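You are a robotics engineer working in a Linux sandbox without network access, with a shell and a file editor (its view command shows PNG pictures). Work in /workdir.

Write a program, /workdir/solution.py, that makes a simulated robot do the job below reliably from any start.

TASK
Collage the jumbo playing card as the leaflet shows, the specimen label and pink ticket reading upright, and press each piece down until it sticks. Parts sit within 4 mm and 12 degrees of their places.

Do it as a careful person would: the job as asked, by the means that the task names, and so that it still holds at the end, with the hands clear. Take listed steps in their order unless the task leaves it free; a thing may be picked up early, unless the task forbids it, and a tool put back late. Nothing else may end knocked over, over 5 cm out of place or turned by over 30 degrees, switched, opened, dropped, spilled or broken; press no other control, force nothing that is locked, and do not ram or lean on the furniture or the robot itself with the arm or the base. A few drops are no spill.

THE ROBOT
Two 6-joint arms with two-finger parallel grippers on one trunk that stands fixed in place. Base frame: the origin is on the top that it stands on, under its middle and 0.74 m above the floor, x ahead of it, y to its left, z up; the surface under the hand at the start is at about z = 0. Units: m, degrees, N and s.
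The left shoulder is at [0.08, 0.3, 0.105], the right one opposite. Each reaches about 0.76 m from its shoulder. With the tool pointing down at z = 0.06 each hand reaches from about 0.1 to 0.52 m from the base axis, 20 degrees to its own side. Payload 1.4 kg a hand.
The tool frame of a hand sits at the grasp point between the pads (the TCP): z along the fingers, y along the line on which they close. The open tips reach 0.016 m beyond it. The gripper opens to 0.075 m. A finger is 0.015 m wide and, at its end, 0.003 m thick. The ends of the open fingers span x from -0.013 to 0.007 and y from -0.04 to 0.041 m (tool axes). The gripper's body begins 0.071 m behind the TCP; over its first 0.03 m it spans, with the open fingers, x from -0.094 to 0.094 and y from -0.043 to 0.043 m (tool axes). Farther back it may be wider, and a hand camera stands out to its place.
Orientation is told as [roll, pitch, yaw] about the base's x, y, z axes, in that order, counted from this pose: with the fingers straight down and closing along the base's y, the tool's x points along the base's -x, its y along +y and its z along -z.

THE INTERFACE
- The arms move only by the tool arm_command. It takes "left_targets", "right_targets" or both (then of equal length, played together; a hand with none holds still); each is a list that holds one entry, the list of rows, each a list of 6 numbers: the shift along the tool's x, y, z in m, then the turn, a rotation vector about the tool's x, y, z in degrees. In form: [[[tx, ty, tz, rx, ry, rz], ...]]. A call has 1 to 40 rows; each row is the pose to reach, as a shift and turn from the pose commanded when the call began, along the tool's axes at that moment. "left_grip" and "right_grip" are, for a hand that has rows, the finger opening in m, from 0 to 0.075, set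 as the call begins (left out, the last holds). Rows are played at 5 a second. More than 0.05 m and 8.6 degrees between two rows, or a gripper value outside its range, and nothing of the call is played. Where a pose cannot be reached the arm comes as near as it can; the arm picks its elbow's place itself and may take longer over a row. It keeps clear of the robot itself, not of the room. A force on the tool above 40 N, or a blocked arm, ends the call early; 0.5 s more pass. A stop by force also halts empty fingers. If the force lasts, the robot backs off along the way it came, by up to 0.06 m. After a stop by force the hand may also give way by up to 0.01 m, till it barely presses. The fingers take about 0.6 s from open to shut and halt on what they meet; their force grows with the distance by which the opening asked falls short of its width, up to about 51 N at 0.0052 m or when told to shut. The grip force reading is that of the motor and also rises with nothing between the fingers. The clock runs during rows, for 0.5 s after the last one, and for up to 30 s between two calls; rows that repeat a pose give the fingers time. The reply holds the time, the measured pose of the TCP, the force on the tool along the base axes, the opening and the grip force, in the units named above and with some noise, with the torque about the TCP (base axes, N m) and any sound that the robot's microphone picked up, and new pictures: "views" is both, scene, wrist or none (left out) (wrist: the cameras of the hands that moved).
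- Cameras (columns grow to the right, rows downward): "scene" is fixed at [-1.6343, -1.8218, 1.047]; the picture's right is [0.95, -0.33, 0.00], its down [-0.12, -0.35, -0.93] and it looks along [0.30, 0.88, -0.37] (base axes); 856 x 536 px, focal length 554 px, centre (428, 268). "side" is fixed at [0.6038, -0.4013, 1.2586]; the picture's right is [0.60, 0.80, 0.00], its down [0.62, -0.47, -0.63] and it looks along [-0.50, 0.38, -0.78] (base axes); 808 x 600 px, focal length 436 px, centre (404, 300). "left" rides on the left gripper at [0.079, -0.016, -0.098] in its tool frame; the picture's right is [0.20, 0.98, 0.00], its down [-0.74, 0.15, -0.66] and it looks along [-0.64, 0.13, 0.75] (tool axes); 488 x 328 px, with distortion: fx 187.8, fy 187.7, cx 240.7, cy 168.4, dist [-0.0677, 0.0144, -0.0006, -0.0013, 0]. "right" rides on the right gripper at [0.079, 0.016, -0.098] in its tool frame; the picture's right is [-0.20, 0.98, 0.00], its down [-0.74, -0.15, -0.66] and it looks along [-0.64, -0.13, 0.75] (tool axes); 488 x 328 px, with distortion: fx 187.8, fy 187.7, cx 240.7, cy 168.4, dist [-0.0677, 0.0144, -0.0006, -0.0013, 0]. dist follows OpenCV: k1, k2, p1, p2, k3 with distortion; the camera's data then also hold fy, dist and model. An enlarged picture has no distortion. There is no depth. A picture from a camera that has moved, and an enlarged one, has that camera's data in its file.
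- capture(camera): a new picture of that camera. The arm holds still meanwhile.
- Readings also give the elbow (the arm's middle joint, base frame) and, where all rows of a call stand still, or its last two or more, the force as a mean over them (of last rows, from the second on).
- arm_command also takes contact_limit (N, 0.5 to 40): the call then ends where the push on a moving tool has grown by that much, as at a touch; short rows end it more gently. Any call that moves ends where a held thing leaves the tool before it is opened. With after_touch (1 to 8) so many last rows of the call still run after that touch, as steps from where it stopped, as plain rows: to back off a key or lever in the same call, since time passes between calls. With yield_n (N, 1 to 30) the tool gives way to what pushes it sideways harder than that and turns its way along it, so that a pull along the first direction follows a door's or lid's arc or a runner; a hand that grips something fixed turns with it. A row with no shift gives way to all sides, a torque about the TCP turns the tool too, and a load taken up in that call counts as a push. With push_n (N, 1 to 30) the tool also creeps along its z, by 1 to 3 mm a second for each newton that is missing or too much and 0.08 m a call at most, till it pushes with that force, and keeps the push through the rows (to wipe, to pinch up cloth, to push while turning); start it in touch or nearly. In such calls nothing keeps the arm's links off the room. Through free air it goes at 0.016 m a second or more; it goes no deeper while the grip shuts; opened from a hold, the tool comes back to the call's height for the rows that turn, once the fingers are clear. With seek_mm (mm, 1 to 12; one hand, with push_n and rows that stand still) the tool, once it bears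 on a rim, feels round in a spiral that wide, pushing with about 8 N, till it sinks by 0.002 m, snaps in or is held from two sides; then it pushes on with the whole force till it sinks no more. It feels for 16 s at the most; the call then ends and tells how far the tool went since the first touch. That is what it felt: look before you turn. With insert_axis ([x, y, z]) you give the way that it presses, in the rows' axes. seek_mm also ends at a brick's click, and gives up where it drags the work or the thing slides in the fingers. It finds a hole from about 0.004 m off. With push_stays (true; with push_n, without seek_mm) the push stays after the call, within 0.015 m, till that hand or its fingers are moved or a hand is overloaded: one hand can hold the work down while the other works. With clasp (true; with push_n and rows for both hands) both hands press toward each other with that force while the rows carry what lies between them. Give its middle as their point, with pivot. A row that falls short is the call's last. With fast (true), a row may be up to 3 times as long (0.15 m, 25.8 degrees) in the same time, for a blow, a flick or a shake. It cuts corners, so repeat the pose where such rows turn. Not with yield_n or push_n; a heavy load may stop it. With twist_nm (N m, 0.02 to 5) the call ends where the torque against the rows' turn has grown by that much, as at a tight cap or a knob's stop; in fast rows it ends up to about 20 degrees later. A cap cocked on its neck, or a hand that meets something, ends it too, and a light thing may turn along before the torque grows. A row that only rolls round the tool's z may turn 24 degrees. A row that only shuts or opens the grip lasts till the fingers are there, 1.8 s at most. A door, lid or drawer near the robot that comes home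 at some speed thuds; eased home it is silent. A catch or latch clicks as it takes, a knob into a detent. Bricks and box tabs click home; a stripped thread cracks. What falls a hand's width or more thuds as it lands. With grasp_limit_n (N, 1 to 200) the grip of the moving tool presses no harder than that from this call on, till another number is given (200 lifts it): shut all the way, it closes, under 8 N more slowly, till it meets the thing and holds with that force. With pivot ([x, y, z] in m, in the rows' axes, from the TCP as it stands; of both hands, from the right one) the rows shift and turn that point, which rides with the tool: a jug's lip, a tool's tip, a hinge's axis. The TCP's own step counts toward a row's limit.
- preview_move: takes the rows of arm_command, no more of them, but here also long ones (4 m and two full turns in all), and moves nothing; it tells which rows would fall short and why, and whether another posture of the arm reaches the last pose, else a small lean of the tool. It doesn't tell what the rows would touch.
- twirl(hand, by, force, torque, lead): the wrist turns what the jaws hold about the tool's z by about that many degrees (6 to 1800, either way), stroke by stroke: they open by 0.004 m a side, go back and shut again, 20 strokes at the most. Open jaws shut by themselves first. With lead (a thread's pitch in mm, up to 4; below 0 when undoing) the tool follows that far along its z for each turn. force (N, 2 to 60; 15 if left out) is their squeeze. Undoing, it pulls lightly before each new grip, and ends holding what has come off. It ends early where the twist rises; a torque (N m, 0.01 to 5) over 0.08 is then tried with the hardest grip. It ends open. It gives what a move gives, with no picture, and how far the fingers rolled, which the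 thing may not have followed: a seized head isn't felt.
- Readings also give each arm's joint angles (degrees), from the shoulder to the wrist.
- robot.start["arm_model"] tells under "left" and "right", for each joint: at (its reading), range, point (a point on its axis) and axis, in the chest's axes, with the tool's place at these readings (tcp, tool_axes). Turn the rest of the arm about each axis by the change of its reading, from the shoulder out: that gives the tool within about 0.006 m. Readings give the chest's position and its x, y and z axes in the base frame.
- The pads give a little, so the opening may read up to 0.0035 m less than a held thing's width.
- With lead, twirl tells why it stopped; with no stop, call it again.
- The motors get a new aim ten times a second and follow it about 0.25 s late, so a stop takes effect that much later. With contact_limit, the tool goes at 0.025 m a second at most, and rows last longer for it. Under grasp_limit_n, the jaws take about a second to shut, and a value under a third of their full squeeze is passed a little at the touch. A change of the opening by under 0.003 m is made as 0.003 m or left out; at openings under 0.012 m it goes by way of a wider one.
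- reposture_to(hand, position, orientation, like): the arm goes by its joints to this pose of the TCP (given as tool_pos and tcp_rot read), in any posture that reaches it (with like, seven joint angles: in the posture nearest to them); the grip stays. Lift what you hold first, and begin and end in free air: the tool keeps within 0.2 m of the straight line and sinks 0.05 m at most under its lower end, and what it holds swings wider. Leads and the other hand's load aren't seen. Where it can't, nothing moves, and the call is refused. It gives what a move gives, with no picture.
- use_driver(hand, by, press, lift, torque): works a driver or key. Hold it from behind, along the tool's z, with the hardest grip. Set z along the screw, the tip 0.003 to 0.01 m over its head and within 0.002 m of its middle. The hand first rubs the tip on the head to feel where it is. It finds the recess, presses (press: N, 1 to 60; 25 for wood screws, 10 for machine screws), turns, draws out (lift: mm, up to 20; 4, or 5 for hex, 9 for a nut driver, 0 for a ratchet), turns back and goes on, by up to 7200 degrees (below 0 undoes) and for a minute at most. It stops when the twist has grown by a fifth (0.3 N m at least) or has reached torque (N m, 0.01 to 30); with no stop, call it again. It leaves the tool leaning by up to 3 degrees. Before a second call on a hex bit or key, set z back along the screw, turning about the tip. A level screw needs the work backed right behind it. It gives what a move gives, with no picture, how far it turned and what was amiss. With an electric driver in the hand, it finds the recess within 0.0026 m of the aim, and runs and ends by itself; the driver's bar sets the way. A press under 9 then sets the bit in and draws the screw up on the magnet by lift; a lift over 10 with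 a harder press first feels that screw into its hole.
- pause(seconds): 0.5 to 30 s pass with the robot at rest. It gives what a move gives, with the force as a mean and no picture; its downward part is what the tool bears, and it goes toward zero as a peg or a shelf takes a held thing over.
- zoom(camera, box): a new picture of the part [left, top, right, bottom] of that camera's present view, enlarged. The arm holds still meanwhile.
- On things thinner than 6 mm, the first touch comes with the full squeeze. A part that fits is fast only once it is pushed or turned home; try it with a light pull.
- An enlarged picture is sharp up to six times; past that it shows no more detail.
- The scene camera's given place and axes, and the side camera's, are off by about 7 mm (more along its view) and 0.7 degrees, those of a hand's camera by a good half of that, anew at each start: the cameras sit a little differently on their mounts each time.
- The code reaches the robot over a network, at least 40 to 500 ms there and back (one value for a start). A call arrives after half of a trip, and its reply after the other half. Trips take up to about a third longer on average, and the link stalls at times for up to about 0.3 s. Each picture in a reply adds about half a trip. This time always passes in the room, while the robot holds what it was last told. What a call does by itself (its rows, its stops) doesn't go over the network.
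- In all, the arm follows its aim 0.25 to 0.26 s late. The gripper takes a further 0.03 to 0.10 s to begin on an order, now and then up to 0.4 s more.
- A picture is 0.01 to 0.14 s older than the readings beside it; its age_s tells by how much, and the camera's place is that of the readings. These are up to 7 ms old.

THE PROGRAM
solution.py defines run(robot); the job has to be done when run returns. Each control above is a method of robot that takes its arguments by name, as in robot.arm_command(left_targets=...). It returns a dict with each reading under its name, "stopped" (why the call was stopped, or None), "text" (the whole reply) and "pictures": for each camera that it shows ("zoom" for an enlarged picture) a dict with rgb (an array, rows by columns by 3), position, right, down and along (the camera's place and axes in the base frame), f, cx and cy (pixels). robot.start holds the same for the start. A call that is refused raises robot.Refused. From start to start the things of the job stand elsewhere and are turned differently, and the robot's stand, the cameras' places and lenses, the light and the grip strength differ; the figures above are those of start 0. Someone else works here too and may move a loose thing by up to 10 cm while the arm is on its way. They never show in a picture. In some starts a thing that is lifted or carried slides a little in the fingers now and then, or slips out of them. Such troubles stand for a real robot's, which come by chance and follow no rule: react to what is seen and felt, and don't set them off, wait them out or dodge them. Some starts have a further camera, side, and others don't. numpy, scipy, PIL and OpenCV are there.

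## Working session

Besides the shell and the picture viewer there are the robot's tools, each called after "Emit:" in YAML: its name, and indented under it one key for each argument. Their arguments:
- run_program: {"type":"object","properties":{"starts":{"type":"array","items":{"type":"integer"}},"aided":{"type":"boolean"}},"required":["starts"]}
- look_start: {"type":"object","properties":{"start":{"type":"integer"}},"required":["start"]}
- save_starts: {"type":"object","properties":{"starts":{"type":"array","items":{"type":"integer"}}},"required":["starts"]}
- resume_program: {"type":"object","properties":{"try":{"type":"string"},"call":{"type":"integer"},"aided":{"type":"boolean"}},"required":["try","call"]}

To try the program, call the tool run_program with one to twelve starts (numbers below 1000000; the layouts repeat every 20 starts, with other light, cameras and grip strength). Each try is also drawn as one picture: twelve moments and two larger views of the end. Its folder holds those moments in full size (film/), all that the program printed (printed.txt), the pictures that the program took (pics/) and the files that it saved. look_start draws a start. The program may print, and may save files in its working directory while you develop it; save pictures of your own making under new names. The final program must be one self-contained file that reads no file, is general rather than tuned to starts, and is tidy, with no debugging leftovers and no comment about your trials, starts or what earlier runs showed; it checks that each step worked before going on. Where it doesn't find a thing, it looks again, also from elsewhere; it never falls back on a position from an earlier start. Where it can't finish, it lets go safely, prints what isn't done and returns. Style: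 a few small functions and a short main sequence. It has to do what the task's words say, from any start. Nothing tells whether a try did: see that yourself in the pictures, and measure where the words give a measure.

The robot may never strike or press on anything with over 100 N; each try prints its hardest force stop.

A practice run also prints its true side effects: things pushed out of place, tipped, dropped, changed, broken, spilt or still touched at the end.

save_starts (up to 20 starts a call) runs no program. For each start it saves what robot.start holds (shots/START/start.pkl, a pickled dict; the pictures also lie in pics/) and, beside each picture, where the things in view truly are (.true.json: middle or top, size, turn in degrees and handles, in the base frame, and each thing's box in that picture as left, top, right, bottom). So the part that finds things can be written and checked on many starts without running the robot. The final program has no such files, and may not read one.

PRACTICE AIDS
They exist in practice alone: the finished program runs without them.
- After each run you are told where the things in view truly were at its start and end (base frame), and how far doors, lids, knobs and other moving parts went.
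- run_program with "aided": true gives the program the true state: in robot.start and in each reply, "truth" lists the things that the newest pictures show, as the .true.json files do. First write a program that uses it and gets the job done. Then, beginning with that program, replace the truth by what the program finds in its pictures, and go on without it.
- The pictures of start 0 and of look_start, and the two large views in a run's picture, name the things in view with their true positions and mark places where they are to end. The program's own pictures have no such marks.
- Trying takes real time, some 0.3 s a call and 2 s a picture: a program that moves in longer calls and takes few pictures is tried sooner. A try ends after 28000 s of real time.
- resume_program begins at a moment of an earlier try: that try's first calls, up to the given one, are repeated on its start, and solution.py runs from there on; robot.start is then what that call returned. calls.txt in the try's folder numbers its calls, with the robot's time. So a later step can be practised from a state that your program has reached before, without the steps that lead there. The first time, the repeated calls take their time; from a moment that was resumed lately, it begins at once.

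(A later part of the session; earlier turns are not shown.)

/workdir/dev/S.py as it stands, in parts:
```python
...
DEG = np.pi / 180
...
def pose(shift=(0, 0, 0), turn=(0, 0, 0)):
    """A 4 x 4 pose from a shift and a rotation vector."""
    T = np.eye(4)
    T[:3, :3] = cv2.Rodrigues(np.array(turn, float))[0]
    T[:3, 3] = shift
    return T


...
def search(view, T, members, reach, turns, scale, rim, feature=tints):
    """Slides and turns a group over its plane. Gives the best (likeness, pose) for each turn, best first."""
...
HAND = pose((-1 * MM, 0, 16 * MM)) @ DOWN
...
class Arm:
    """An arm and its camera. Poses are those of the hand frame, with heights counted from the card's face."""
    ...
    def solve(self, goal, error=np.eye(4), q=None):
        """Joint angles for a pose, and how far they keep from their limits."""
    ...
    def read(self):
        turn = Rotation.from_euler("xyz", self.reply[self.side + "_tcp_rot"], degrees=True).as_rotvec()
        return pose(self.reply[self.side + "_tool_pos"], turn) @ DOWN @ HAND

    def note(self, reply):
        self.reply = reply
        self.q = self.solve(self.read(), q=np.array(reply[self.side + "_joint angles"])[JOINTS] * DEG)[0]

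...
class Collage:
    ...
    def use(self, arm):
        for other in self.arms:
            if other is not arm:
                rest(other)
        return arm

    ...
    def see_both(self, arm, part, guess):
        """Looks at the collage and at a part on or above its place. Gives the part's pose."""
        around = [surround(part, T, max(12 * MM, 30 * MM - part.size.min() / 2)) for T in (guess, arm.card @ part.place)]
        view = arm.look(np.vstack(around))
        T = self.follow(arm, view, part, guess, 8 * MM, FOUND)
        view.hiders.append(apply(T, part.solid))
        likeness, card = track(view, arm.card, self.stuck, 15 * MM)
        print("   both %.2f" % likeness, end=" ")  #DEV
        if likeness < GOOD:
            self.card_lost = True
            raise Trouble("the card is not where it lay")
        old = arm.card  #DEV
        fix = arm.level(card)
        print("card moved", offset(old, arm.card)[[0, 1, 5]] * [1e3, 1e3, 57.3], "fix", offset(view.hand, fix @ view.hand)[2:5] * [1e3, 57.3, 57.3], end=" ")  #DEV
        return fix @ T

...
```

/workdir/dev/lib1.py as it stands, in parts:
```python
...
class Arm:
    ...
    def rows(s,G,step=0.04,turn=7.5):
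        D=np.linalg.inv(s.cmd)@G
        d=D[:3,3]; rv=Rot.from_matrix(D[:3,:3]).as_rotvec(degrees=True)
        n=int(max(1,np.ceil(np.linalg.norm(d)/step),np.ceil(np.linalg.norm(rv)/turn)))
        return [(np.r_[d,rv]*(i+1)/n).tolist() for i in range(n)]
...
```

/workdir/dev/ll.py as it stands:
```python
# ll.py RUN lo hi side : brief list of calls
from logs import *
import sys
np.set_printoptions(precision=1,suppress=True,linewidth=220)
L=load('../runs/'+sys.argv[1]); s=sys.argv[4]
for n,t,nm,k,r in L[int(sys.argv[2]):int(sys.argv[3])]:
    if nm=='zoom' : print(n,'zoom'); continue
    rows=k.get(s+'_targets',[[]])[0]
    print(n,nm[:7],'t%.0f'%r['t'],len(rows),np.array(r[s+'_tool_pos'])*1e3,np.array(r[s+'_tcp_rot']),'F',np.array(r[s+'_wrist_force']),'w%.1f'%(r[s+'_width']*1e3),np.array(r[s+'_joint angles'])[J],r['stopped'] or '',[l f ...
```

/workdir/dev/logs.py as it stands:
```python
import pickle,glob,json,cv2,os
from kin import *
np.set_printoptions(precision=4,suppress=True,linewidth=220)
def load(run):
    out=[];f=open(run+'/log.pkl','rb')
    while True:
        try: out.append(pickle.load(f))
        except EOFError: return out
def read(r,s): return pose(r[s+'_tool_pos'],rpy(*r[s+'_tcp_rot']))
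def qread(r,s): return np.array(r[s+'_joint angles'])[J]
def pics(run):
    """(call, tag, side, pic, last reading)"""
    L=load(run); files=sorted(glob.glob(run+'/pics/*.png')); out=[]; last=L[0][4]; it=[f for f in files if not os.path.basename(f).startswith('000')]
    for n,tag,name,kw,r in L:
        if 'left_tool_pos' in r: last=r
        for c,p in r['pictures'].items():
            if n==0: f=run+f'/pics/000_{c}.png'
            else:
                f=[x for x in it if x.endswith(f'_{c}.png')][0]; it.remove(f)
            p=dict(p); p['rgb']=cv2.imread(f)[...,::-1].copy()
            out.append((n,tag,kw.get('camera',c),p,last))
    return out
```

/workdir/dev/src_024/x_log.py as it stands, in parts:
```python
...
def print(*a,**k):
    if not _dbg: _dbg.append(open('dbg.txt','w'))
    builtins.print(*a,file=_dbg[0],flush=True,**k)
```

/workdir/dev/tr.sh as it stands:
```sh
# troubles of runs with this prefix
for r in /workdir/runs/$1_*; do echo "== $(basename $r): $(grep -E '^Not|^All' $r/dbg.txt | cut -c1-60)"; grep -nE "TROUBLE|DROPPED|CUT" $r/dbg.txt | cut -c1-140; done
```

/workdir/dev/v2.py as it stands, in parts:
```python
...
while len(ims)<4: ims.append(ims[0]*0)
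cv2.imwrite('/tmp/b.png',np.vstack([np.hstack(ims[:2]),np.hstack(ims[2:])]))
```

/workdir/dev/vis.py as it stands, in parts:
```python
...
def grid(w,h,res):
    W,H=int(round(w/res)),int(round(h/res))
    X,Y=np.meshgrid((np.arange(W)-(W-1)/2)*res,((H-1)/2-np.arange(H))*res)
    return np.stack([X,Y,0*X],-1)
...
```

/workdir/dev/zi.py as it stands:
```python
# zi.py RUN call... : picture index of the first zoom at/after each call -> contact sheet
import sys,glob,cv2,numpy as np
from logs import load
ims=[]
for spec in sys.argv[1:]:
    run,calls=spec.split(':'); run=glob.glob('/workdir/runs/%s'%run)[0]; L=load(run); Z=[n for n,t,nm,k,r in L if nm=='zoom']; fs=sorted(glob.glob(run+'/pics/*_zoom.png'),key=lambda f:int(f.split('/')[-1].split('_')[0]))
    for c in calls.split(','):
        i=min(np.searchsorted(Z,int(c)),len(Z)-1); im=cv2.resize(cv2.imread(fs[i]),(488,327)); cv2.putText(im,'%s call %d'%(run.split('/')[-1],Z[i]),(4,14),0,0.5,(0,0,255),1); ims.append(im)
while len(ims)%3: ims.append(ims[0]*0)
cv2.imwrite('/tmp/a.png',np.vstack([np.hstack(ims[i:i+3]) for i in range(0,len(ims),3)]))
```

```bash
cd /workdir/dev; sh tr.sh 026; head -40 ../runs/026_start42/dbg.txt | cut -c1-150; python prs.py 026 | head -8
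```

```text
== 026_start40: All pieces are in their places and pressed down.
== 026_start42: Not done: sky panel, lace border, script strip, pink ticket,
12:TROUBLE sky panel the playing card is not to be seen call 34
22:TROUBLE sky panel the playing card is not to be seen call 65
32:TROUBLE sky panel the playing card is not to be seen call 96
42:TROUBLE sky panel the playing card is not to be seen call 127
52:TROUBLE sky panel the playing card is not to be seen call 158
62:TROUBLE sky panel the playing card is not to be seen call 189
72:TROUBLE sky panel the playing card is not to be seen call 220
== 026_start43: All pieces are in their places and pressed down.
== 026_start45: All pieces are in their places and pressed down.
== 026_start47: All pieces are in their places and pressed down.
== 026_start50: All pieces are in their places and pressed down.
163:TROUBLE finch the grip missed call 340
164:CUT stopped in row 4 (right hand): the held thing left the tool; the commanded pose is now the measured one t: 605.9
173:TROUBLE finch stopped in row 4 (right hand): the held thing left the tool; the commanded pose is now the measured one call 341
== 026_start51: All pieces are in their places and pressed down.
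156:TROUBLE finch the grip missed call 354
157:CUT stopped in row 4 (right hand): the held thing left the tool; the commanded pose is now the measured one t: 646.1
166:TROUBLE finch stopped in row 4 (right hand): the held thing left the tool; the commanded pose is now the measured one call 355
== 026_start63: All pieces are in their places and pressed down.
130:TROUBLE leaf the card is not where it lay call 264
214:TROUBLE wing it lies askew call 480
mount left [-2.7  0.2  5.3] 0.98
  spot playing card 0.75 0.97 [318.  136.1   7.6] -91.2 3.8
card left [321.2 131.5   0. ] -91.23740752721176 error [-1.2 -3.6  0. ]
mount right [ 9.4 -6.5 -6. ] 0.94
  spot playing card 0.43 0.29 [314.5  38.3  -0.1] -74.6 0.9
  spot playing card 0.52 0.16 [ 295.8 -287.     0.8] -83.3 0.9
  spot playing card 0.49 0.17 [ 219.2 -284.3   -0.8] -85.1 1.5
  spot playing card 0.43 0.25 [316.7  45.2   0.3] -83.7 0.7
  spot playing card 0.46 0.16 [ 297.6 -287.3   -0.1] -84.3 1.3
  spot playing card 0.49 0.18 [ 219.4 -285.6   -0.7] -83.2 1.7
sky panel: the playing card is not to be seen
TROUBLE sky panel the playing card is not to be seen call 34
  spot playing card 0.63 0.97 [321.5 132.2   0.3] -91.2 0.1
card left [321.5 132.1   0. ] -91.21282433228144 error [-1.2 -3.6  0. ]
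  spot playing card 0.43 0.26 [324.9  40.7  -5.8] -74.6 6.0
  spot playing card 0.48 0.09 [ 280.7 -306.5    3.5] -14.6 1.7
  spot playing card 0.50 0.18 [ 203.  -282.4   -1.2] -87.5 4.4
  spot playing card 0.43 0.24 [314.1  39.    0.2] -75.1 0.3
  spot playing card 0.48 0.17 [ 295.2 -286.9    0.6] -83.3 1.0
  spot playing card 0.49 0.17 [ 219.5 -285.2   -0.6] -83.7 2.0
sky panel: the playing card is not to be seen
TROUBLE sky panel the playing card is not to be seen call 65
  spot playing card 0.63 0.97 [321.4 131.8   0.1] -91.3 0.0
card left [321.5 131.8   0. ] -91.26034748155955 error [-1.2 -3.6  0. ]
  spot playing card 0.43 0.25 [315.1  48.7  -1.9] -85.8 1.8
  spot playing card 0.46 0.19 [ 299.8 -284.7    1.4] -88.6 6.2
  spot playing card 0.49 0.17 [ 202.4 -283.    -1.1] -87.2 3.9
  spot playing card 0.43 0.09 [310.5  39.1   0.6] -80.7 0.9
  spot playing card 0.45 0.16 [ 298.6 -286.1    0.7] -84.4 1.0
  spot playing card 0.50 0.18 [ 219.  -284.3    0.1] -84.0 3.3
sky panel: the playing card is not to be seen
TROUBLE sky panel the playing card is not to be seen call 96
  spot playing card 0.58 0.97 [321.  131.6   0. ] -91.3 0.1
card left [321.  131.5   0. ] -91.33434452383906 error [-1.2 -3.7  0. ]
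  spot playing card 0.43 0.28 [316.7  44.7   0.2] -83.8 0.7
  spot playing card 0.47 0.19 [ 300.5 -284.1    2.9] -87.9 4.0
  spot playing card 0.49 0.17 [ 219.  -284.    -0.3] -85.0 1.8
  spot playing card 0.44 0.30 [315.9  48.2  -0.4] -86.0 2.4
  spot playing card 0.48 0.16 [ 296.4 -287.5    0.4] -83.8 0.4
  spot playing card 0.49 0.18 [ 218.8 -285.4   -0.9] -83.5 1.8
91 [0.1 0.1 0.2 0.2 0.5]
0.5 026_start63 wing left lean 0 hold [0. 0. 0.] d [-0.4 -0.3  0.1] end 0.8 26 [ 3.3 -3.1 14.8] [ 0.7  0.2 -2.8]
0.3 026_start40 wing left lean 18 hold [  0. -18.   0.] d [ 0.  -0.3  0.2] end 0.7 26 [ 4.1 -1.4 11. ] [ 0.3 -0.6 -1.4]
0.3 026_start51 script strip left lean 0 hold [ 0.  0. 90.] d [0.2 0.2 0.2] end 0.5 26 [ 2.2 -0.6 17.1] [-2.6  0.3 -1.6]
0.2 026_start47 leaf right lean 0 hold [  0.   0. 180.] d [-0.2  0.1  0. ] end 0.3 26 [ 0.1  1.9 17.1] [ 0.6  0.1 -1.8]
0.2 026_start47 cornflower right lean 0 hold [ 0.  0. 90.] d [ 0.1 -0.2  0.2] end 0.6 26 [ 1.9  0.1 15.8] [-0.9  1.  -1.7]
0.2 026_start51 leaf right lean 0 hold [  0.   0. 180.] d [-0.2  0.1  0. ] end 1.2 26 [ 1.   2.7 14.6] [ 0.7 -0.1 -1.5]
0.2 026_start51 white flower right lean 0 hold [ 0.  0. 90.] d [0.  0.2 0. ] end 0.8 26 [ 3.3  2.2 14.3] [-0.4  1.9 -1.3]
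```

```bash
cd /workdir/runs; sed -n 105,150p 026_start63/dbg.txt | sed -e 's/card moved//' | cut -c1-190; echo ...; sed -n 200,232p 026_start63/dbg.txt | sed -e 's/card moved//' | cut -c1-190; echo =====; sed -n 153,182p 026_start50/dbg.txt | cut -c1-150; echo ====; sed -n 147,156p 026_start51/dbg.txt | cut -c1-150
```

```text
   pick gap [0.4 0.9 0.3]
   grip 11.0 12.0 11.7
   like 0.96   both 0.98  [2.8 8.  0. ] fix [-4.3 -0.7  0.3] held [0.8 0.4 3.9] [ -0.2   0.3 179.9] lift 3.5 gap [ 3.9  7.7 -9.7]
   like 0.96   both 0.97  [ 0.9 -0.2 -0.1] fix [-0.2 -0.   0. ] held [0.8 0.4 3.8] [ -0.2   0.6 179.9] lift 3.5 gap [ 1.2  1.3 -1.4]
   like 0.96   both 0.97  [-0.5  0.2  0. ] fix [0.1 0.  0. ] held [ 3.7 -0.2 -0.2] [   0.2   -0.8 -179.8] lift 3.5 gap [-1.6 -2.   4.7]
   like 0.98   both 0.98  [1.1 1.9 0.2] fix [ 0.4 -0.1 -0.1] 
   CHECK leaf [0.1 0.5 0.8] [ 0.1 -0.1 -0.2]
   press 26 [ 2.4 -0.6 16. ] [-0.6 -2.2 -2.1]
   like 0.97   both 0.98  [-0.3 -0.9 -0.1] fix [-0.3  0.1  0.1] 
   CHECK leaf [0.1 0.4 0.9] [-0.1  0.1 -0.1]
leaf right [  0.   0. 180.] call 232
   like 0.98   loose [263.  -42.9   8.1] -88.0 tilt 0.0 moved [-4.5 -0.5  0.1]
   like 0.98   loose [262.5 -42.2   8. ] -88.0 tilt 0.0 moved [-0.5  0.7 -0.1]
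   pick gap [ 0.6  2.1 -7.8]
   like 0.98   loose [261.7 -41.4   7.7] -87.8 tilt 0.0 moved [-0.8  0.9 -0.3]
   pick gap [-0.2  1.  -0.6]
   grip 11.0 12.0 10.5
   like 0.95   both 0.97  [-1.9 -1.6  0.1] fix [ 1.4  0.  -0.2] held [0.9 0.3 3.2] [ -0.1   0.5 179.9] lift 3.5 gap [ -2.2  -1.5 -19.2]
   like 0.94   both 0.95  [-0.7  0.8  0.1] fix [-0.2 -0.1  0.1] held [0.9 0.3 3.3] [   0.1   -0.6 -180. ] lift 3.5 gap [-0.1  2.2 -2. ]
   like 0.94   both 0.95  [-0.3  0.5  0.1] fix [-1.   0.1 -0.5] held [0.7 0.4 3.6] [ -0.    0.7 179.9] lift 3.5 gap [-0.3  1.7  2.5]
   like 0.94   both 0.95  [-0.6  0.2 -0. ] fix [-3.1  0.  -0.7] held [0.7 0.4 3.5] [ -0.1   1.  179.9] lift 3.5 gap [-0.3  1.6  2.6]
   like 0.93   both 0.95  [-1.5  1.1  0.3] fix [-3.6  0.2 -0.9] held [0.7 0.4 3.5] [ -0.    1.1 180. ] lift 3.5 gap [-0.4  1.6  2.6]
   like 0.93   both 0.95  [-1.   0.8 -0. ] fix [-2.8  0.2 -0.8] held [0.9 0.3 3.1] [ -0.1   1.4 179.9] lift 3.5 gap [-0.4  1.4  3. ]
   like 0.93   both 0.95  [-0.7  0.7  0.2] fix [-2.1  0.4 -1.1] held [1.  0.3 3. ] [  0.    1.5 179.9] lift 3.5 gap [-0.4  1.3  3.1]
   like 0.93   both 0.15 leaf: the card is not where it lay
TROUBLE leaf the card is not where it lay call 264
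  spot playing card 0.91 0.97 [360.3  60.7   1.6] -91.2 0.1
card left [360.5  60.7   0. ] -91.22670669483826 error [-0.3  3.1 -0. ]
  spot playing card 0.78 0.96 [360.7  77.4 -17.8] -87.6 3.8
card right [353.6  79.    0. ] -87.59891161777229 error [-1.1  2.3 -0.1]
  spot leaf 0.92 0.98 [262.5 -46.4  10. ] -88.6 3.9
leaf left [0. 0. 0.] call 282
   like 0.98   loose [260.7 -72.8  13.1] -92.1 tilt 0.0 moved [ -0.9 -14.1   3.1]
   like 0.98   loose [259.1 -74.1  12.9] -92.3 tilt 0.0 moved [-1.6 -1.3 -0.2]
   pick gap [-1.  -1.  -9.4]
   like 0.97   loose [259.3 -74.   12.8] -92.3 tilt 0.1 moved [ 0.3  0.1 -0.1]
   pick gap [-0.3  1.2  1.1]
   like 0.98   loose [259.2 -74.   13.2] -92.3 tilt 0.0 moved [-0.2  0.1  0.4]
   pick gap [0.4 0.  1.1]
   grip 10.8 12.0 18.6
   like 0.96   both 0.96  [-1.9 -6.1 -0.3] fix [-0.3  0.3 -0.4] held [-0.2 -0.4  4.7] [ 0.2 -0.2 -0.1] lift 3.5 gap [ -1.7  -6.2 -17.6]
   like 0.96   both 0.96  [-0.1 -0.3 -0. ] fix [-0.4  0.1 -0. ] held [-0.1 -0.4  4.5] [ 0.2 -0.  -0.1] lift 3.5 gap [-0.5 -0.9 -4.3]
   like 0.96   both 0.96  [-0.5 -0.1 -0. ] fix [ 0.3 -0.1 -0. ] held [-0.  -0.4  4.3] [ 0.3 -0.1 -0. ] lift 3.5 gap [-0.1  0.  -0.5]
   like 0.98   both 0.97  [0.4 0.6 0. ] fix [-0.2 -0.  -0.1] 
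   CHECK leaf [0.7 0.3 1.1] [ 0.  -0.  -0.1]
   press 26 [ 0.7 -3.3 15.4] [ 2.1 -0.4 -2.1]
...
  spot wing 0.77 0.98 [358.7 -53.4   6.7] -68.0 2.8
wing right [0. 0. 0.] call 457
   like 0.99   loose [357.4 -46.    6.2] -68.0 tilt 0.0 moved [-1.3  7.5 -0.5]
   like 0.98   loose [357.9 -45.8   6.5] -68.2 tilt 0.0 moved [0.5 0.2 0.3]
   pick gap [ 1.5  0.2 -5.6]
   like 0.98   loose [358.7 -45.9   6.4] -68.2 tilt 0.0 moved [ 0.8 -0.  -0.1]
   pick gap [ 0.3  0.  -0.5]
   grip 10.8 12.0 17.7
   like 0.97   both 0.92  [ 0.2 -2.  -0.2] fix [ 0.3  0.2 -0.1] held [-0.   0.   3.2] [-0.1  0.1  0. ] lift 3.5 gap [  0.   -2.7 -17.9]
   like 0.97   both 0.92  [-0.1  0.1  0. ] fix [0.3 0.  0. ] held [-0.1  0.   3.3] [-0.   0.1  0.1] lift 3.5 gap [ 0.1  1.1 -5.2]
   like 0.97   both 0.91  [-1.1  1.2  0.3] fix [ 0.4 -0.7 -0.3] held [ 0.3 -0.1  2.8] [-0.   0.1  0.3] lift 3.5 gap [2.2 3.7 3.4]
   like 0.99   both 0.95  [-0.2  1.2  0.1] fix [ 0.8 -0.2 -0.1] 
   CHECK wing [ 3.8 -2.4  0. ] [ 0.1 -0.2  0.4]
wing: it lies askew
TROUBLE wing it lies askew call 480
wing left [0. 0. 0.] call 480
   like 0.98   loose [392.9  45.6  12.6] -50.9 tilt 0.0 moved [-0.6 -4.   0.5]
   like 0.98   loose [393.   45.2  12.4] -50.8 tilt 0.0 moved [ 0.1 -0.4 -0.2]
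   pick gap [ -1.4   0.7 -10.4]
   like 0.97   loose [392.4  45.2  12.2] -50.9 tilt 0.0 moved [-0.6 -0.  -0.2]
   pick gap [-0.3 -0.2  0.3]
   grip 10.8 12.0 10.4
   like 0.97   both 0.94  [-1.3 -1.1 -0. ] fix [-0.4  0.3  0.1] held [-0.  -0.2  3.2] [-0.   0.1  0. ] lift 3.5 gap [ -0.9  -0.7 -13.4]
   like 0.97   both 0.94  [-0.1 -0.9 -0.1] fix [-0.   0.   0.1] held [-0.1 -0.2  3.3] [0.  0.1 0. ] lift 3.5 gap [-0.1 -1.3 -2.4]
   like 0.97   both 0.94  [-0.2 -0.8 -0. ] fix [ 0.1 -0.5 -0.2] held [-0.1 -0.2  3.3] [0.1 0.2 0. ] lift 3.5 gap [-0.  -0.2  3.4]
   like 0.98   both 0.94  [ 0.1  0.2 -0.1] fix [-0.1  0.3  0.2] 
   CHECK wing [-0.3 -0.1  0.3] [-0.2  0.3 -0.2]
   press 26 [ 3.3 -3.1 14.8] [ 0.7  0.2 -2.8]
   like 0.98   both 0.94  [0.6 0.5 0.2] fix [-0.3  0.1  0. ] 
   CHECK wing [-0.7 -0.4  0.1] [-0.   0.1 -0.1]
number label left [0. 0. 0.] call 509
   like 0.97   loose [292.9 353.5   7.1] -2.0 tilt 0.0 moved [-2.1 -0.8 -1. ]
   like 0.96   loose [292.9 353.3   7.4] -2.0 tilt 0.0 moved [-0.  -0.1  0.3]
=====
finch right [ 0.  0. 42.] call 329
   like 0.98   loose [401.7 -52.9   4.7] -91.6 tilt 0.0 moved [-1.9 -2.9 -2.7]
   like 0.97   loose [401.8 -51.8   4.7] -91.4 tilt 0.0 moved [ 0.1  1.1 -0. ]
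   pick gap [-0.7  1.1 -8.3]
   like 0.96   loose [401.4 -51.1   4.5] -91.4 tilt 0.0 moved [-0.5  0.7 -0.2]
   pick gap [-1.   0.8  1.1]
   like 0.96   loose [401.4 -50.9   4.6] -91.3 tilt 0.0 moved [0.1 0.2 0.1]
   pick gap [-0.4  0.1  1.2]
   grip 25.4 21.309955650045293 12.0
finch: the grip missed
TROUBLE finch the grip missed call 340
CUT stopped in row 4 (right hand): the held thing left the tool; the commanded pose is now the measured one t: 605.9
left_tool_pos: [0.299, 0.4398, 0.1233]
left_tcp_rot: [1.6, -1.0, 0.1]
left_wrist_force: [-0.2, 0.8, 0.3]
left_torque: [0.0, -0.01, -0.01]
left_width: 0.075
left_gripper_force: 0.0
left_joint 
finch: stopped in row 4 (right hand): the held thing left the tool; the commanded pose is now the measured one
TROUBLE finch stopped in row 4 (right hand): the held thing left the tool; the commanded pose is now the measured one call 341
  spot finch 0.91 0.97 [401.3 -49.3   5.1] -90.9 0.3
finch right [  -0.   -0. -138.] call 360
   like 0.97   loose [399.5 -52.3   5.3] -91.1 tilt 0.0 moved [-1.8 -3.   0.2]
   like 0.97   loose [399.2 -51.9   5.4] -91.0 tilt 0.0 moved [-0.3  0.4  0.1]
   pick gap [ 1.6  0.9 -9.3]
   like 0.96   loose [399.3 -51.9   5.1] -91.1 tilt 0.1 moved [ 0.2 -0.  -0.3]
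   pick gap [0.6 0.6 0.2]
   grip 18.4 21.3099556500453 13.2
   like 0.94   both 0.90 card moved [-3.4 -3.7  0.2] fix [ 1.  -1.4  0.7] held [ 0.1 -2.7  3.6] [ -0.2  -0.1 138. ] lift 3.5 gap [ -2.   -3.3 -19.7]
====
   CHECK cornflower [-0.2  0.2  0.1] [-0.3  0.1  0. ]
finch right [ 0.  0. 42.] call 340
   like 0.97   loose [ 401.  -109.3    7.9] -90.3 tilt 0.0 moved [1.  2.2 0.7]
   like 0.97   loose [ 401.2 -109.6    8.1] -90.4 tilt 0.1 moved [ 0.1 -0.3  0.2]
   pick gap [-1.6  0.1 -7.4]
   like 0.96   loose [ 401.2 -109.6    7.9] -90.4 tilt 0.1 moved [ 0.1 -0.  -0.2]
   pick gap [-0.5 -0.6  0.9]
   grip 25.4 21.309955650045293 12.2
finch: the grip missed
TROUBLE finch the grip missed call 354
```

```bash
cd /workdir/dev; python ll.py 026_start63 467 479 right | cut -c1-125; echo; python ll.py 026_start63 240 264 right | cut -c1-125
```

```text
467 zoom
468 arm_com t1054 5 [389.3  68.1  48.5] [  2.6   1.1 -46.8] F [-0.6 -0.7 -0.7] w10.8 [42.7 52.6 46.1 78.7 88.8 89.6]  ["right
469 arm_com t1056 4 [390.9  69.6  54.5] [  3.2   1.2 -47.4] F [-0.4 -0.6 -0.2] w10.8 [42.7 52.5 44.9 79.4 88.8 90.1]  ["right
470 arm_com t1058 4 [390.4  69.   51.8] [  3.    1.1 -46.9] F [-2.8 -2.7 -1.6] w10.8 [42.7 52.6 45.3 79.1 88.9 89.6]  ["right
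471 zoom
472 arm_com t1061 4 [387.2  68.4  43.3] [  2.1   1.  -47. ] F [-0.6 -1.   0.2] w10.8 [42.9 52.7 47.1 78.1 89.  90. ]  ["right
473 zoom
474 arm_com t1065 6 [387.6  68.3  43.7] [  2.2   1.  -47. ] F [-1.3 -0.5 -1. ] w19.8 [42.9 52.7 47.  78.1 89.  90. ]  ["right
475 arm_com t1067 6 [389.1  68.5  63.8] [  3.1   1.1 -47.1] F [-3.2 -3.1 -0.8] w19.8 [42.8 52.5 42.7 81.6 88.9 89.9]  ["right
476 arm_com t1075 33 [ 297.1 -441.8  123.8] [-0.4 -4.  -0.4] F [1.2 0.2 0.9] w75.0 [-27.6   5.8  98.1  72.3  88.6 -27.1]  ["r
477 arm_com t1080 0 [ 297.  -441.6  123.5] [-0.4 -3.9 -0.4] F [ 1.5 -0.5  1.6] w75.0 [-27.6   5.8  98.2  72.3  88.6 -27.1]  [
478 arm_com t1082 0 [ 296.9 -441.6  123.5] [-0.4 -3.9 -0.4] F [ 1.  -0.7  0.2] w75.0 [-27.6   5.8  98.2  72.3  88.6 -27.1]  [

240 arm_com t528 6 [262.4 -44.6  37.7] [-0.6 -2.8 91.8] F [-0.6 -0.7  0.9] w11.0 [ 55.6  19.5 101.3  56.5  88.8 -36.2]  ["rig
241 arm_com t530 6 [262.2 -45.2  61.3] [-0.6 -2.8 91.9] F [-0.5 -0.8 -0.4] w11.0 [ 55.5  18.2  97.6  61.6  88.8 -36.3]  ["rig
242 arm_com t534 15 [342.9  58.2  59.1] [-1.1 -2.9 99.4] F [ 0.1  0.2 -0.4] w11.0 [ 55.1  50.9  46.2  80.1  88.8 -44.2]  ["ri
243 zoom
244 arm_com t538 5 [340.3  54.8  38.7] [ -0.4  -2.1 100.3] F [2.1 4.  0.4] w11.0 [ 55.2  50.3  52.   76.   88.8 -45.1]  ["rig
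245 arm_com t539 4 [340.3  55.8  41.9] [ -0.5  -2.3 100. ] F [1.8 2.8 1. ] w11.0 [ 55.2  50.3  51.2  76.5  88.8 -44.7]  ["rig
246 zoom
247 arm_com t542 4 [340.2  56.4  37. ] [ -0.6  -2.4 100. ] F [-0.3  0.9  0.3] w11.0 [ 55.3  50.2  52.5  75.2  88.7 -44.7]  ["
248 arm_com t544 4 [340.3  56.3  37.2] [ -0.6  -2.4 100. ] F [3.  3.  0.2] w11.0 [ 55.3  50.1  52.5  75.2  88.7 -44.7]  ["rig
249 arm_com t546 4 [340.1  56.9  38.3] [ -0.7  -2.5 100. ] F [3.2 3.8 1.2] w11.0 [ 55.3  50.   52.5  75.2  88.7 -44.7]  ["rig
250 zoom
251 arm_com t550 4 [340.1  57.1  42.5] [ -0.2  -2.8 100.4] F [-1.3 -2.3 -1.3] w11.0 [ 55.2  50.4  50.8  76.7  88.2 -45.2]  ["
252 arm_com t551 4 [339.9  57.4  41. ] [ -0.2  -2.8 100. ] F [-2.8 -4.  -2.5] w11.0 [ 55.2  50.4  51.1  76.3  88.2 -44.8]  ["
253 zoom
254 arm_com t555 4 [338.3  57.2  44.1] [  0.6  -2.8 100.4] F [-2.8 -4.3 -2.1] w11.0 [ 55.1  50.8  49.6  78.   87.6 -45.2]  ["
255 arm_com t557 4 [339.4  57.9  44.8] [  0.7  -2.8 100.3] F [ 0.1 -0.2 -0.1] w11.0 [ 55.1  51.5  48.3  78.7  87.6 -45.2]  ["
256 zoom
257 arm_com t560 4 [338.6  59.5  47.4] [  1.4  -2.8 100.2] F [-2.7 -2.5 -2.3] w11.0 [ 55.   52.8  45.3  81.   87.  -45.2]  ["
258 zoom
259 arm_com t564 4 [338.7  59.8  49.7] [  2.7  -2.6 100.4] F [2.4 2.1 0.3] w11.0 [ 54.8  54.9  40.9  84.3  86.3 -45.7]  ["rig
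260 zoom
261 arm_com t567 4 [339.3  59.1  53.6] [  2.3  -4.1 100.6] F [-0.5 -0.1 -1. ] w11.0 [ 54.4  52.6  44.1  82.2  85.4 -46.2]  ["
262 arm_com t569 4 [337.8  59.3  51. ] [  2.5  -4.  100.3] F [-2.7 -3.3 -0.4] w11.0 [ 54.6  52.6  44.7  81.7  85.4 -45.8]  ["
263 zoom
```

```bash
cd /workdir/dev; cat > fr.py <<'E'
# joint lag behind the farthest aim, by direction and stretch
from S import *
import logs,sys,glob,pickle
np.set_printoptions(precision=2,suppress=True,linewidth=220)
out=[]
for run in sorted(glob.glob('../runs/026_*')):
    L=logs.load(run)
    class F: start=L[0][4]
    arms={s:Arm(F,s) for s in('left','right')}
    for n,t,nm,k,r in L[1:]:
        if nm=='zoom': continue
        if nm!='arm_command' or r['stopped']: break
        s='left' if 'left_targets' in k else 'right'; a=arms[s]; rows=np.array(k[s+'_targets'][0]); q0=a.q.copy()
        P=[a.aim@inv(HAND)@pose(x[:3],x[3:]*DEG)@HAND for x in rows[-2:]]
        a.aim=P[-1]; a.note(r)
        if 'grasp_limit_n' in k or abs(rows[-1]-rows[-2]).max()<1e-9: continue
        qa=a.solve(P[0],q=a.q)[0]
        out.append((run[-2:],s,n,r['t'],len(rows),norm((a.read()[:3,3]-a.points[0])[:2]),a.read()[2,3],q0/DEG,a.q/DEG,qa/DEG))
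pickle.dump(out,open('fr.pkl','wb')); print(len(out))
E
python fr.py; python - <<'E'
import pickle,numpy as np,matplotlib; matplotlib.use('Agg'); import matplotlib.pyplot as P
D=pickle.load(open('/workdir/dev/fr.pkl','rb'))
keys=[('63','right'),('63','left'),('43','right'),('45','left'),('40','right')]
f,A=P.subplots(4,len(keys),figsize=(17,11))
for c,key in enumerate(keys):
    d=[x for x in D if x[:2]==key]; st=np.array([x[5] for x in d]); q0,q,qa=(np.array([x[i] for x in d]) for i in(7,8,9))
    for j in range(4):
        mv=(q-q0)[:,j]; lag=(qa-q)[:,j]; ok=abs(mv)>0.15
        A[j,c].scatter(st[ok],lag[ok],c=np.where(abs(mv[ok])>3,'r','b'),s=10); A[j,c].set_ylim(-2.2,2.2); A[j,c].grid(); A[j,c].set_title('%s j%d'%(key,j),fontsize=9)
P.tight_layout(); P.savefig('/tmp/b.png',dpi=80)
E
```

```text
1959Traceback (most recent call last):
  File "<stdin>", line 1, in <module>
ModuleNotFoundError: No module named 'matplotlib'
```

```bash
cd /workdir/dev; cat > fr2.py <<'E'
import pickle,numpy as np,cv2
D=pickle.load(open('/workdir/dev/fr.pkl','rb'))
keys=[('63','right'),('63','left'),('43','right'),('45','left'),('40','right')]
W,H=300,240; im=np.full((4*H,len(keys)*W,3),255,np.uint8)
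for c,key in enumerate(keys):
    d=[x for x in D if x[:2]==key]; st=np.array([x[5] for x in d]); q0,q,qa=(np.array([x[i] for x in d]) for i in(7,8,9))
    for j in range(4):
        X=lambda s:int(c*W+(s-0.15)/0.4*W); Y=lambda l:int(j*H+H/2-l/2.4*H/2)
        for l in (-2,-1,0,1,2): cv2.line(im,(c*W,Y(l)),(c*W+W-8,Y(l)),(200,200,200) if l else (0,0,0))
        for s in (.2,.3,.4,.5): cv2.line(im,(X(s),j*H+8),(X(s),j*H+H-8),(220,220,220))
        cv2.putText(im,'%s %s j%d'%(*key,j),(c*W+2,j*H+14),0,.45,(0,0,0))
        mv=(q-q0)[:,j]; lag=(qa-q)[:,j]
        for s,m,l in zip(st,mv,lag):
            if abs(m)>.15 and abs(l)<2.4: cv2.circle(im,(X(s),Y(l)),2,[(0,0,255),(255,0,0)][int(abs(m)<3)] if m>0 else [(0,160,255),(0,160,0)][int(abs(m)<3)],-1)
cv2.imwrite('/tmp/b.png',im)
E
python fr2.py
```

```text
(no output)
```

View /tmp/b.png

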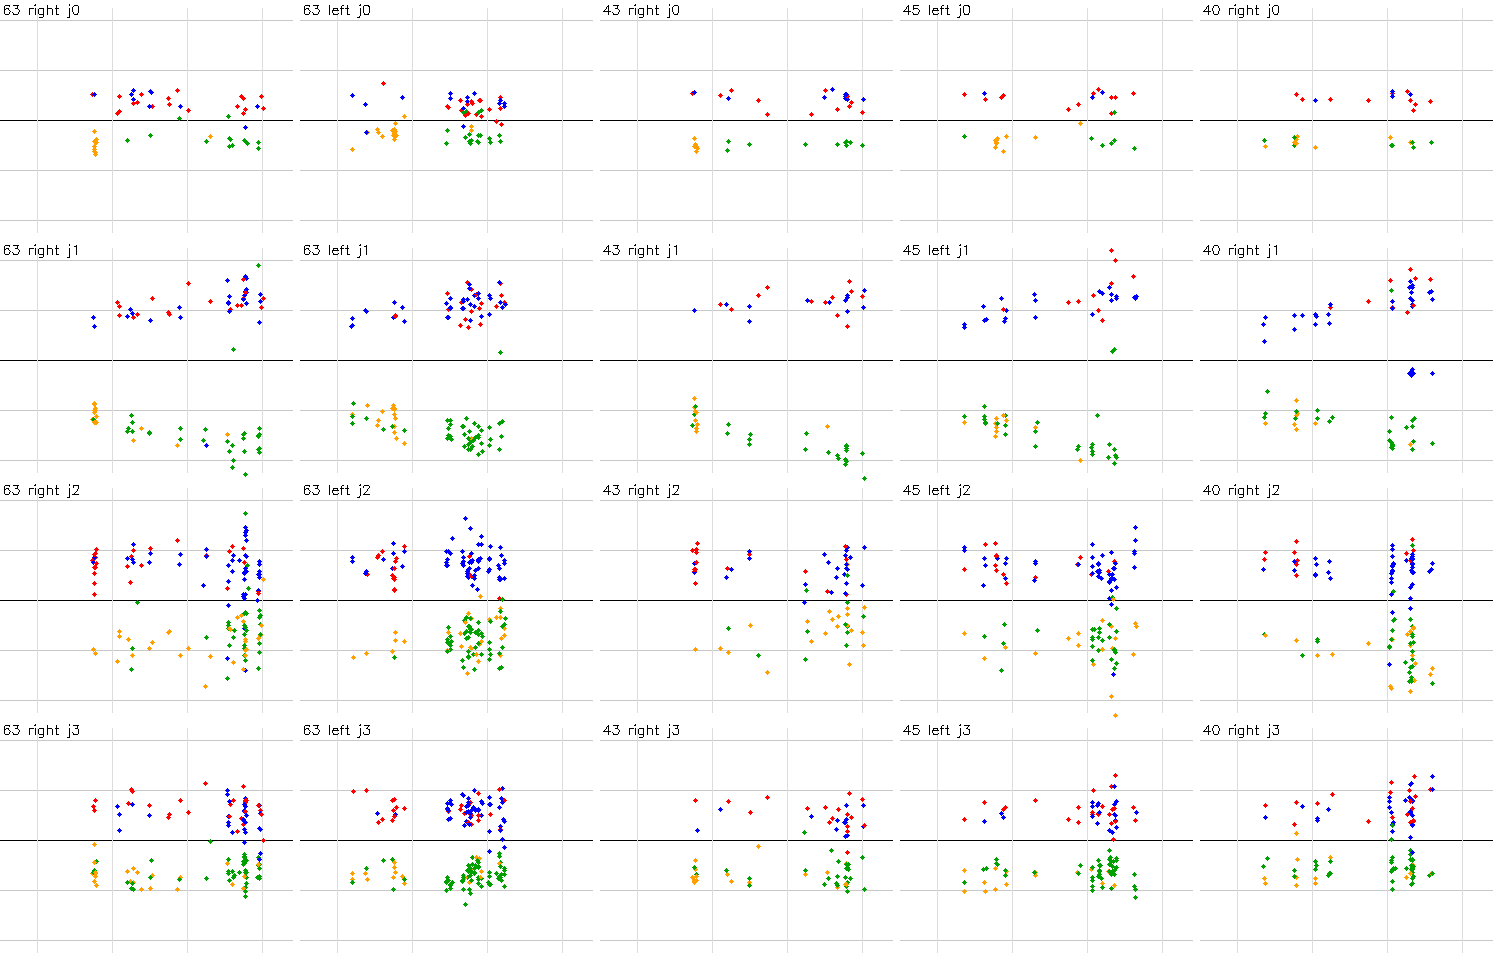

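```bash
cd /workdir/dev; cat > fr3.py <<'E'
import pickle,numpy as np
np.set_printoptions(precision=2,suppress=True,linewidth=220)
D=pickle.load(open('/workdir/dev/fr.pkl','rb'))
st=np.array([x[5] for x in D]); q0,q,qa=(np.array([x[i] for x in D]) for i in(7,8,9)); key=np.array([x[0]+x[1] for x in D]); rows=np.array([x[4] for x in D])
mv=q-q0; lag=qa-q; want=qa-q0
for j in (1,2,3):
  for sg in (1,-1):
    for lo,hi in((0,.41),(.41,.6)):
        ok=(mv[:,j]*sg>.15)&(st>lo)&(st<hi)&(lag[:,j]*sg>-.3)&(abs(lag[:,j])<2.3)
        y=lag[ok,j]*sg; G=(key[ok][:,None]==np.unique(key[ok])).astype(float)
        w=np.clip(want[ok],-2,2)/2
        X=np.c_[w[:,[k for k in (1,2,3) if k!=j]],np.minimum(abs(want[ok,j])/rows[ok],2),(st[ok]-st[ok].mean())*10,np.sin(q[ok,j]*2.)*0]
        r0=y-G@np.linalg.lstsq(G,y,rcond=None)[0]; c=np.linalg.lstsq(np.c_[X,G],y,rcond=None)[0]; r=y-np.c_[X,G]@c
        print('j',j,'dir',sg,(lo,hi),ok.sum(),'mean %.2f sd %.2f -> %.2f'%(y.mean(),r0.std(),r.std()),'others,speed,stretch',c[:4])
E
python fr3.py; cat > rel.py <<'E'
import sys,re,glob,numpy as np
R=[]
for pat in sys.argv[1:]:
  for f in sorted(glob.glob('/workdir/runs/%s*/dbg.txt'%pat)):
    g=None
    for l in open(f):
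        m=re.search(r'lift (\S+) gap \[(.*?)\]',l)
        if m: g=(float(m[1]),np.array(m[2].split(),float))
        m=re.search(r'CHECK (.*?) \[(.*?)\] \[(.*?)\]',l)
        if m and g is not None:
            v=np.array((m[2]+' '+m[3]).split(),float); e=np.array([v[1],-v[0]])
            R.append((g[0]-g[1][2],np.hypot(*(e+g[1][:2])),np.hypot(*e),abs(v[5]),v[2])); g=None
R=np.array(R)
for lo,hi in((-5,1),(1,2),(2,3),(3,4),(4,5),(5,6),(6,12)):
    r=R[(R[:,0]>lo)&(R[:,0]<=hi)]
    if len(r): print((lo,hi),len(r),'shift in drop: med %.1f max %.1f'%(np.median(r[:,1]),r[:,1].max()),'final med %.1f max %.1f'%(np.median(r[:,2]),r[:,2].max()),'turn max %.1f'%r[:,3].max())
print('rest height',np.percentile(R[:,4],[0,5,50,95,100]))
E
python rel.py 022 025_start0 026
```

```text
j 1 dir 1 (0, 0.41) 429 mean 1.04 sd 0.24 -> 0.19 others,speed,stretch [-0.01  0.03 -0.02  0.25]
j 1 dir 1 (0.41, 0.6) 163 mean 1.21 sd 0.38 -> 0.36 others,speed,stretch [ 0.06 -0.03  0.23  0.19]
j 1 dir -1 (0, 0.41) 521 mean 1.26 sd 0.28 -> 0.20 others,speed,stretch [ 0.02 -0.03  0.04  0.36]
j 1 dir -1 (0.41, 0.6) 104 mean 1.52 sd 0.53 -> 0.44 others,speed,stretch [ 0.2  -0.    0.75 -0.03]
j 2 dir 1 (0, 0.41) 645 mean 0.68 sd 0.25 -> 0.25 others,speed,stretch [-0.03 -0.08  0.06  0.  ]
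j 2 dir 1 (0.41, 0.6) 243 mean 0.61 sd 0.34 -> 0.33 others,speed,stretch [-0.03 -0.16  0.11  0.08]
j 2 dir -1 (0, 0.41) 477 mean 0.92 sd 0.29 -> 0.28 others,speed,stretch [ 0.01  0.09  0.1  -0.05]
j 2 dir -1 (0.41, 0.6) 270 mean 0.80 sd 0.40 -> 0.39 others,speed,stretch [-0.04  0.01  0.19 -0.09]
j 3 dir 1 (0, 0.41) 483 mean 0.64 sd 0.20 -> 0.17 others,speed,stretch [ 0.   -0.06  0.28 -0.  ]
j 3 dir 1 (0.41, 0.6) 245 mean 0.63 sd 0.29 -> 0.25 others,speed,stretch [-0.06 -0.24  0.3  -0.03]
j 3 dir -1 (0, 0.41) 657 mean 0.70 sd 0.20 -> 0.17 others,speed,stretch [ 0.03  0.1   0.3  -0.01]
j 3 dir -1 (0.41, 0.6) 263 mean 0.68 sd 0.23 -> 0.20 others,speed,stretch [0.04 0.05 0.37 0.18]
(-5, 1) 11 shift in drop: med 0.3 max 2.4 final med 1.2 max 4.5 turn max 0.6
(1, 2) 14 shift in drop: med 0.2 max 0.9 final med 0.7 max 1.6 turn max 0.4
(2, 3) 44 shift in drop: med 0.2 max 1.7 final med 0.6 max 1.3 turn max 1.5
(3, 4) 67 shift in drop: med 0.2 max 4.8 final med 0.7 max 4.9 turn max 0.6
(4, 5) 32 shift in drop: med 0.2 max 4.1 final med 0.6 max 4.3 turn max 0.9
(5, 6) 10 shift in drop: med 0.2 max 0.4 final med 0.9 max 1.2 turn max 0.5
(6, 12) 3 shift in drop: med 0.2 max 0.6 final med 0.8 max 1.1 turn max 0.4
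rest height [-0.6 -0.3  0.   0.8  2.6]
```

```bash
cd /workdir/runs; for r in 022_start26 022_start28; do grep -B12 -A1 "TROUBLE leaf" $r/dbg.txt | sed -e 's/card moved//' | cut -c1-180; echo; done
```

```text
   loose 0.97 [ 264.2 -102.9    4. ] -89.0 tilt 4.6 moved [-1.   3.7 -3.5]
   loose 0.97 [ 263.8 -102.3    4.3] -88.8 tilt 4.4 moved [-0.4  0.5  0.3]
   pick gap [ 0.   0.4 -7.8]
   loose 0.98 [ 263.9 -101.8    4.3] -88.7 tilt 4.3 moved [0.1 0.5 0. ]
   pick gap [0.5 0.1 0.8]
   grip 11.2 12.0 7.1
   both 0.94 0.97  [-1.9  0.6  0.1] fix [ 0.1  0.4 -0.3] held [ 0.3 -0.7  3.8] [   0.2   -0.2 -180. ] lift 3.5 gap [ -1.3   0.9 -16.4]
   both 0.94 0.97  [0.1 0.2 0.1] fix [ 0.2 -0.1  0.1] held [ 0.7 -0.8  3.3] [   0.2   -0.1 -179.9] lift 3.5 gap [ 0.3 -0.4 -5.3]
   both 0.94 0.97  [ 0.3 -0.3 -0.1] fix [ 0.1 -0.  -0. ] held [ 0.  -0.6  4.3] [   0.1    0.  -179.9] lift 3.5 gap [ 0.9  0.8 -2. ]
   both 0.95 0.97  [ 0.3  0.1 -0. ] fix [-0.2 -0.1  0.1] held [-0.  -0.6  4.3] [   0.1    0.1 -179.9] lift 3.5 gap [ 0.7  0.1 -0.6]
   both 0.98 0.98  [-0.1 -0.1  0. ] fix [-0.2  0.1 -0. ] 
   CHECK leaf [ 4.2 -1.   0.5] [-0.1  0.2 -0.9]
TROUBLE leaf it lies askew
leaf left [0. 0. 0.] call 265

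   pick gap [ 2.7  1.5 -8. ]
   loose 0.98 [ 265.2 -154.4    3.9] -91.1 tilt 4.3 moved [-0.2 -0.1  0.7]
   pick gap [0.5 0.7 1.9]
   loose 0.98 [ 265.1 -154.4    3.9] -91.1 tilt 4.2 moved [-0.2  0.  -0.1]
   pick gap [0.4 1.1 0.7]
   grip 10.9 12.0 21.9
   both 0.98 0.96  [-3.2  0.   0.3] fix [-1.3 -0.1 -0.3] held [ 1.  -0.5  4.2] [  -0.1   -0.  -179.7] lift 3.5 gap [ -4.5  -0.2 -16.4]
   both 0.98 0.97  [ 0.1 -0.5 -0.1] fix [-0.3 -0.  -0. ] held [ 1.2 -0.5  4. ] [   0.     0.  -179.7] lift 3.5 gap [ 1.9  0.7 -1. ]
   both 0.98 0.97  [-0.8  1.   0.1] fix [ 0.3  0.  -0. ] held [ 1.2 -0.6  4. ] [   0.     0.2 -179.7] lift 3.5 gap [-1.   1.7  0.4]
   both 0.98 0.97  [ 0.1 -0.3  0. ] fix [-0.2  0.  -0. ] held [ 1.3 -0.6  3.8] [   0.1    0.3 -179.6] lift 3.5 gap [0.1 0.1 0.4]
   both 0.98 0.97  [-0.1  0.3  0.1] fix [ 0.3 -0.1 -0. ] 
   CHECK leaf [ 4.7 -1.5  0.3] [ 0.1  0.1 -0.6]
TROUBLE leaf it lies askew
leaf right [  0.   0. 180.] call 243
```

```bash
cd /workdir/dev; python ll.py 022_start26 254 266 right | cut -c1-125; python ll.py 022_start28 232 244 right | cut -c1-125; python zi.py 022_start26:258,264 022_start28:236,242
```

```text
254 arm_com t490 4 [342.5  -7.5  37.7] [ 1.8 -0.3 98.6] F [-2.7 -2.4 -1.2] w11.2 [ 50.   39.9  70.6  70.7  88.6 -48.6]  ["rig
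255 zoom
256 arm_com t493 4 [345.4  -4.   37.7] [ 1.3 -0.8 98.6] F [ 0.7  1.1 -0.3] w11.2 [ 50.1  40.2  69.9  70.3  88.6 -48.6]  ["rig
257 arm_com t494 4 [344.2  -6.4  36. ] [ 1.7 -0.4 98.6] F [ 0.9  1.1 -0.4] w11.2 [ 50.   40.2  70.5  70.3  88.6 -48.6]  ["rig
258 arm_com t496 4 [343.4  -7.5  34.4] [ 1.8 -0.3 98.3] F [ 0.5 -0.4 -0.8] w11.2 [ 49.9  40.2  70.9  70.1  88.5 -48.4]  ["rig
259 arm_com t498 4 [342.8  -6.7  36.4] [ 1.8 -0.3 98.5] F [1.1 0.9 0.9] w11.2 [ 50.1  40.1  70.5  70.5  88.5 -48.4]  ["right 
260 zoom
261 arm_com t501 6 [342.9  -6.8  36.3] [ 1.8 -0.3 98.4] F [1.1 0.3 0.3] w20.3 [ 50.   40.1  70.5  70.5  88.5 -48.4]  ["right 
262 arm_com t503 6 [343.4  -6.1  49.9] [ 1.8 -0.2 98.5] F [1.1 2.7 1.2] w20.3 [ 50.1  40.1  67.5  73.7  88.6 -48.4]  ["right 
263 arm_com t506 6 [343.5  -6.3  49.7] [ 1.9 -0.2 98.5] F [ 0.4 -0.3 -0.9] w75.0 [ 50.1  40.2  67.4  73.7  88.6 -48.4]  ["rig
264 zoom
265 arm_com t509 4 [343.4  -6.4  58.8] [ 1.7 -0.4 98.5] F [ 0.6 -0.8 -0.1] w75.0 [ 50.1  39.7  66.1  75.2  88.6 -48.5]  ["rig
232 arm_com t466 4 [342.8 -30.7  37.9] [ 0.9  0.9 80. ] F [1.  1.3 0.1] w10.9 [ 47.   37.9  74.1  69.3  89.7 -33. ]  ["right 
233 zoom
234 arm_com t469 4 [340.4 -30.6  34.8] [ 1.   1.1 80.3] F [ 1.2  3.  -0.1] w10.9 [ 47.3  37.8  74.9  68.7  89.8 -33. ]  ["rig
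235 arm_com t470 4 [342.3 -29.1  38.7] [ 0.8  0.7 80.2] F [1.9 1.5 0.1] w10.9 [ 47.2  37.9  73.9  69.3  89.8 -33. ]  ["right 
236 arm_com t472 4 [341.9 -28.9  38.7] [ 0.8  0.8 80.3] F [ 0.1  0.4 -0.1] w10.9 [ 47.3  37.9  73.9  69.3  89.8 -33. ]  ["rig
237 arm_com t474 4 [341.9 -29.7  37.8] [ 0.9  0.8 80.2] F [-1.  -2.   0.3] w10.9 [ 47.2  37.9  74.1  69.2  89.7 -33. ]  ["rig
238 zoom
239 arm_com t478 6 [341.8 -29.5  37.9] [ 0.9  0.8 80.3] F [-1.5 -1.  -0.3] w19.8 [ 47.2  37.9  74.1  69.2  89.7 -33. ]  ["rig
240 arm_com t480 6 [342.3 -28.9  50.9] [ 1.   0.9 80.3] F [1.6 1.  0.6] w19.8 [ 47.3  37.8  71.1  72.3  89.7 -33. ]  ["right 
241 arm_com t482 6 [342.3 -28.9  50.8] [ 0.9  0.9 80.3] F [2.9 1.5 1.1] w74.9 [ 47.3  37.8  71.2  72.3  89.7 -33. ]  ["right 
242 zoom
243 arm_com t486 4 [340.3 -33.5  54.9] [ 1.   1.1 80.1] F [ 0.7  1.4 -0.4] w45.1 [ 47.   36.7  72.2  72.6  89.7 -33.1]  ["rig
```

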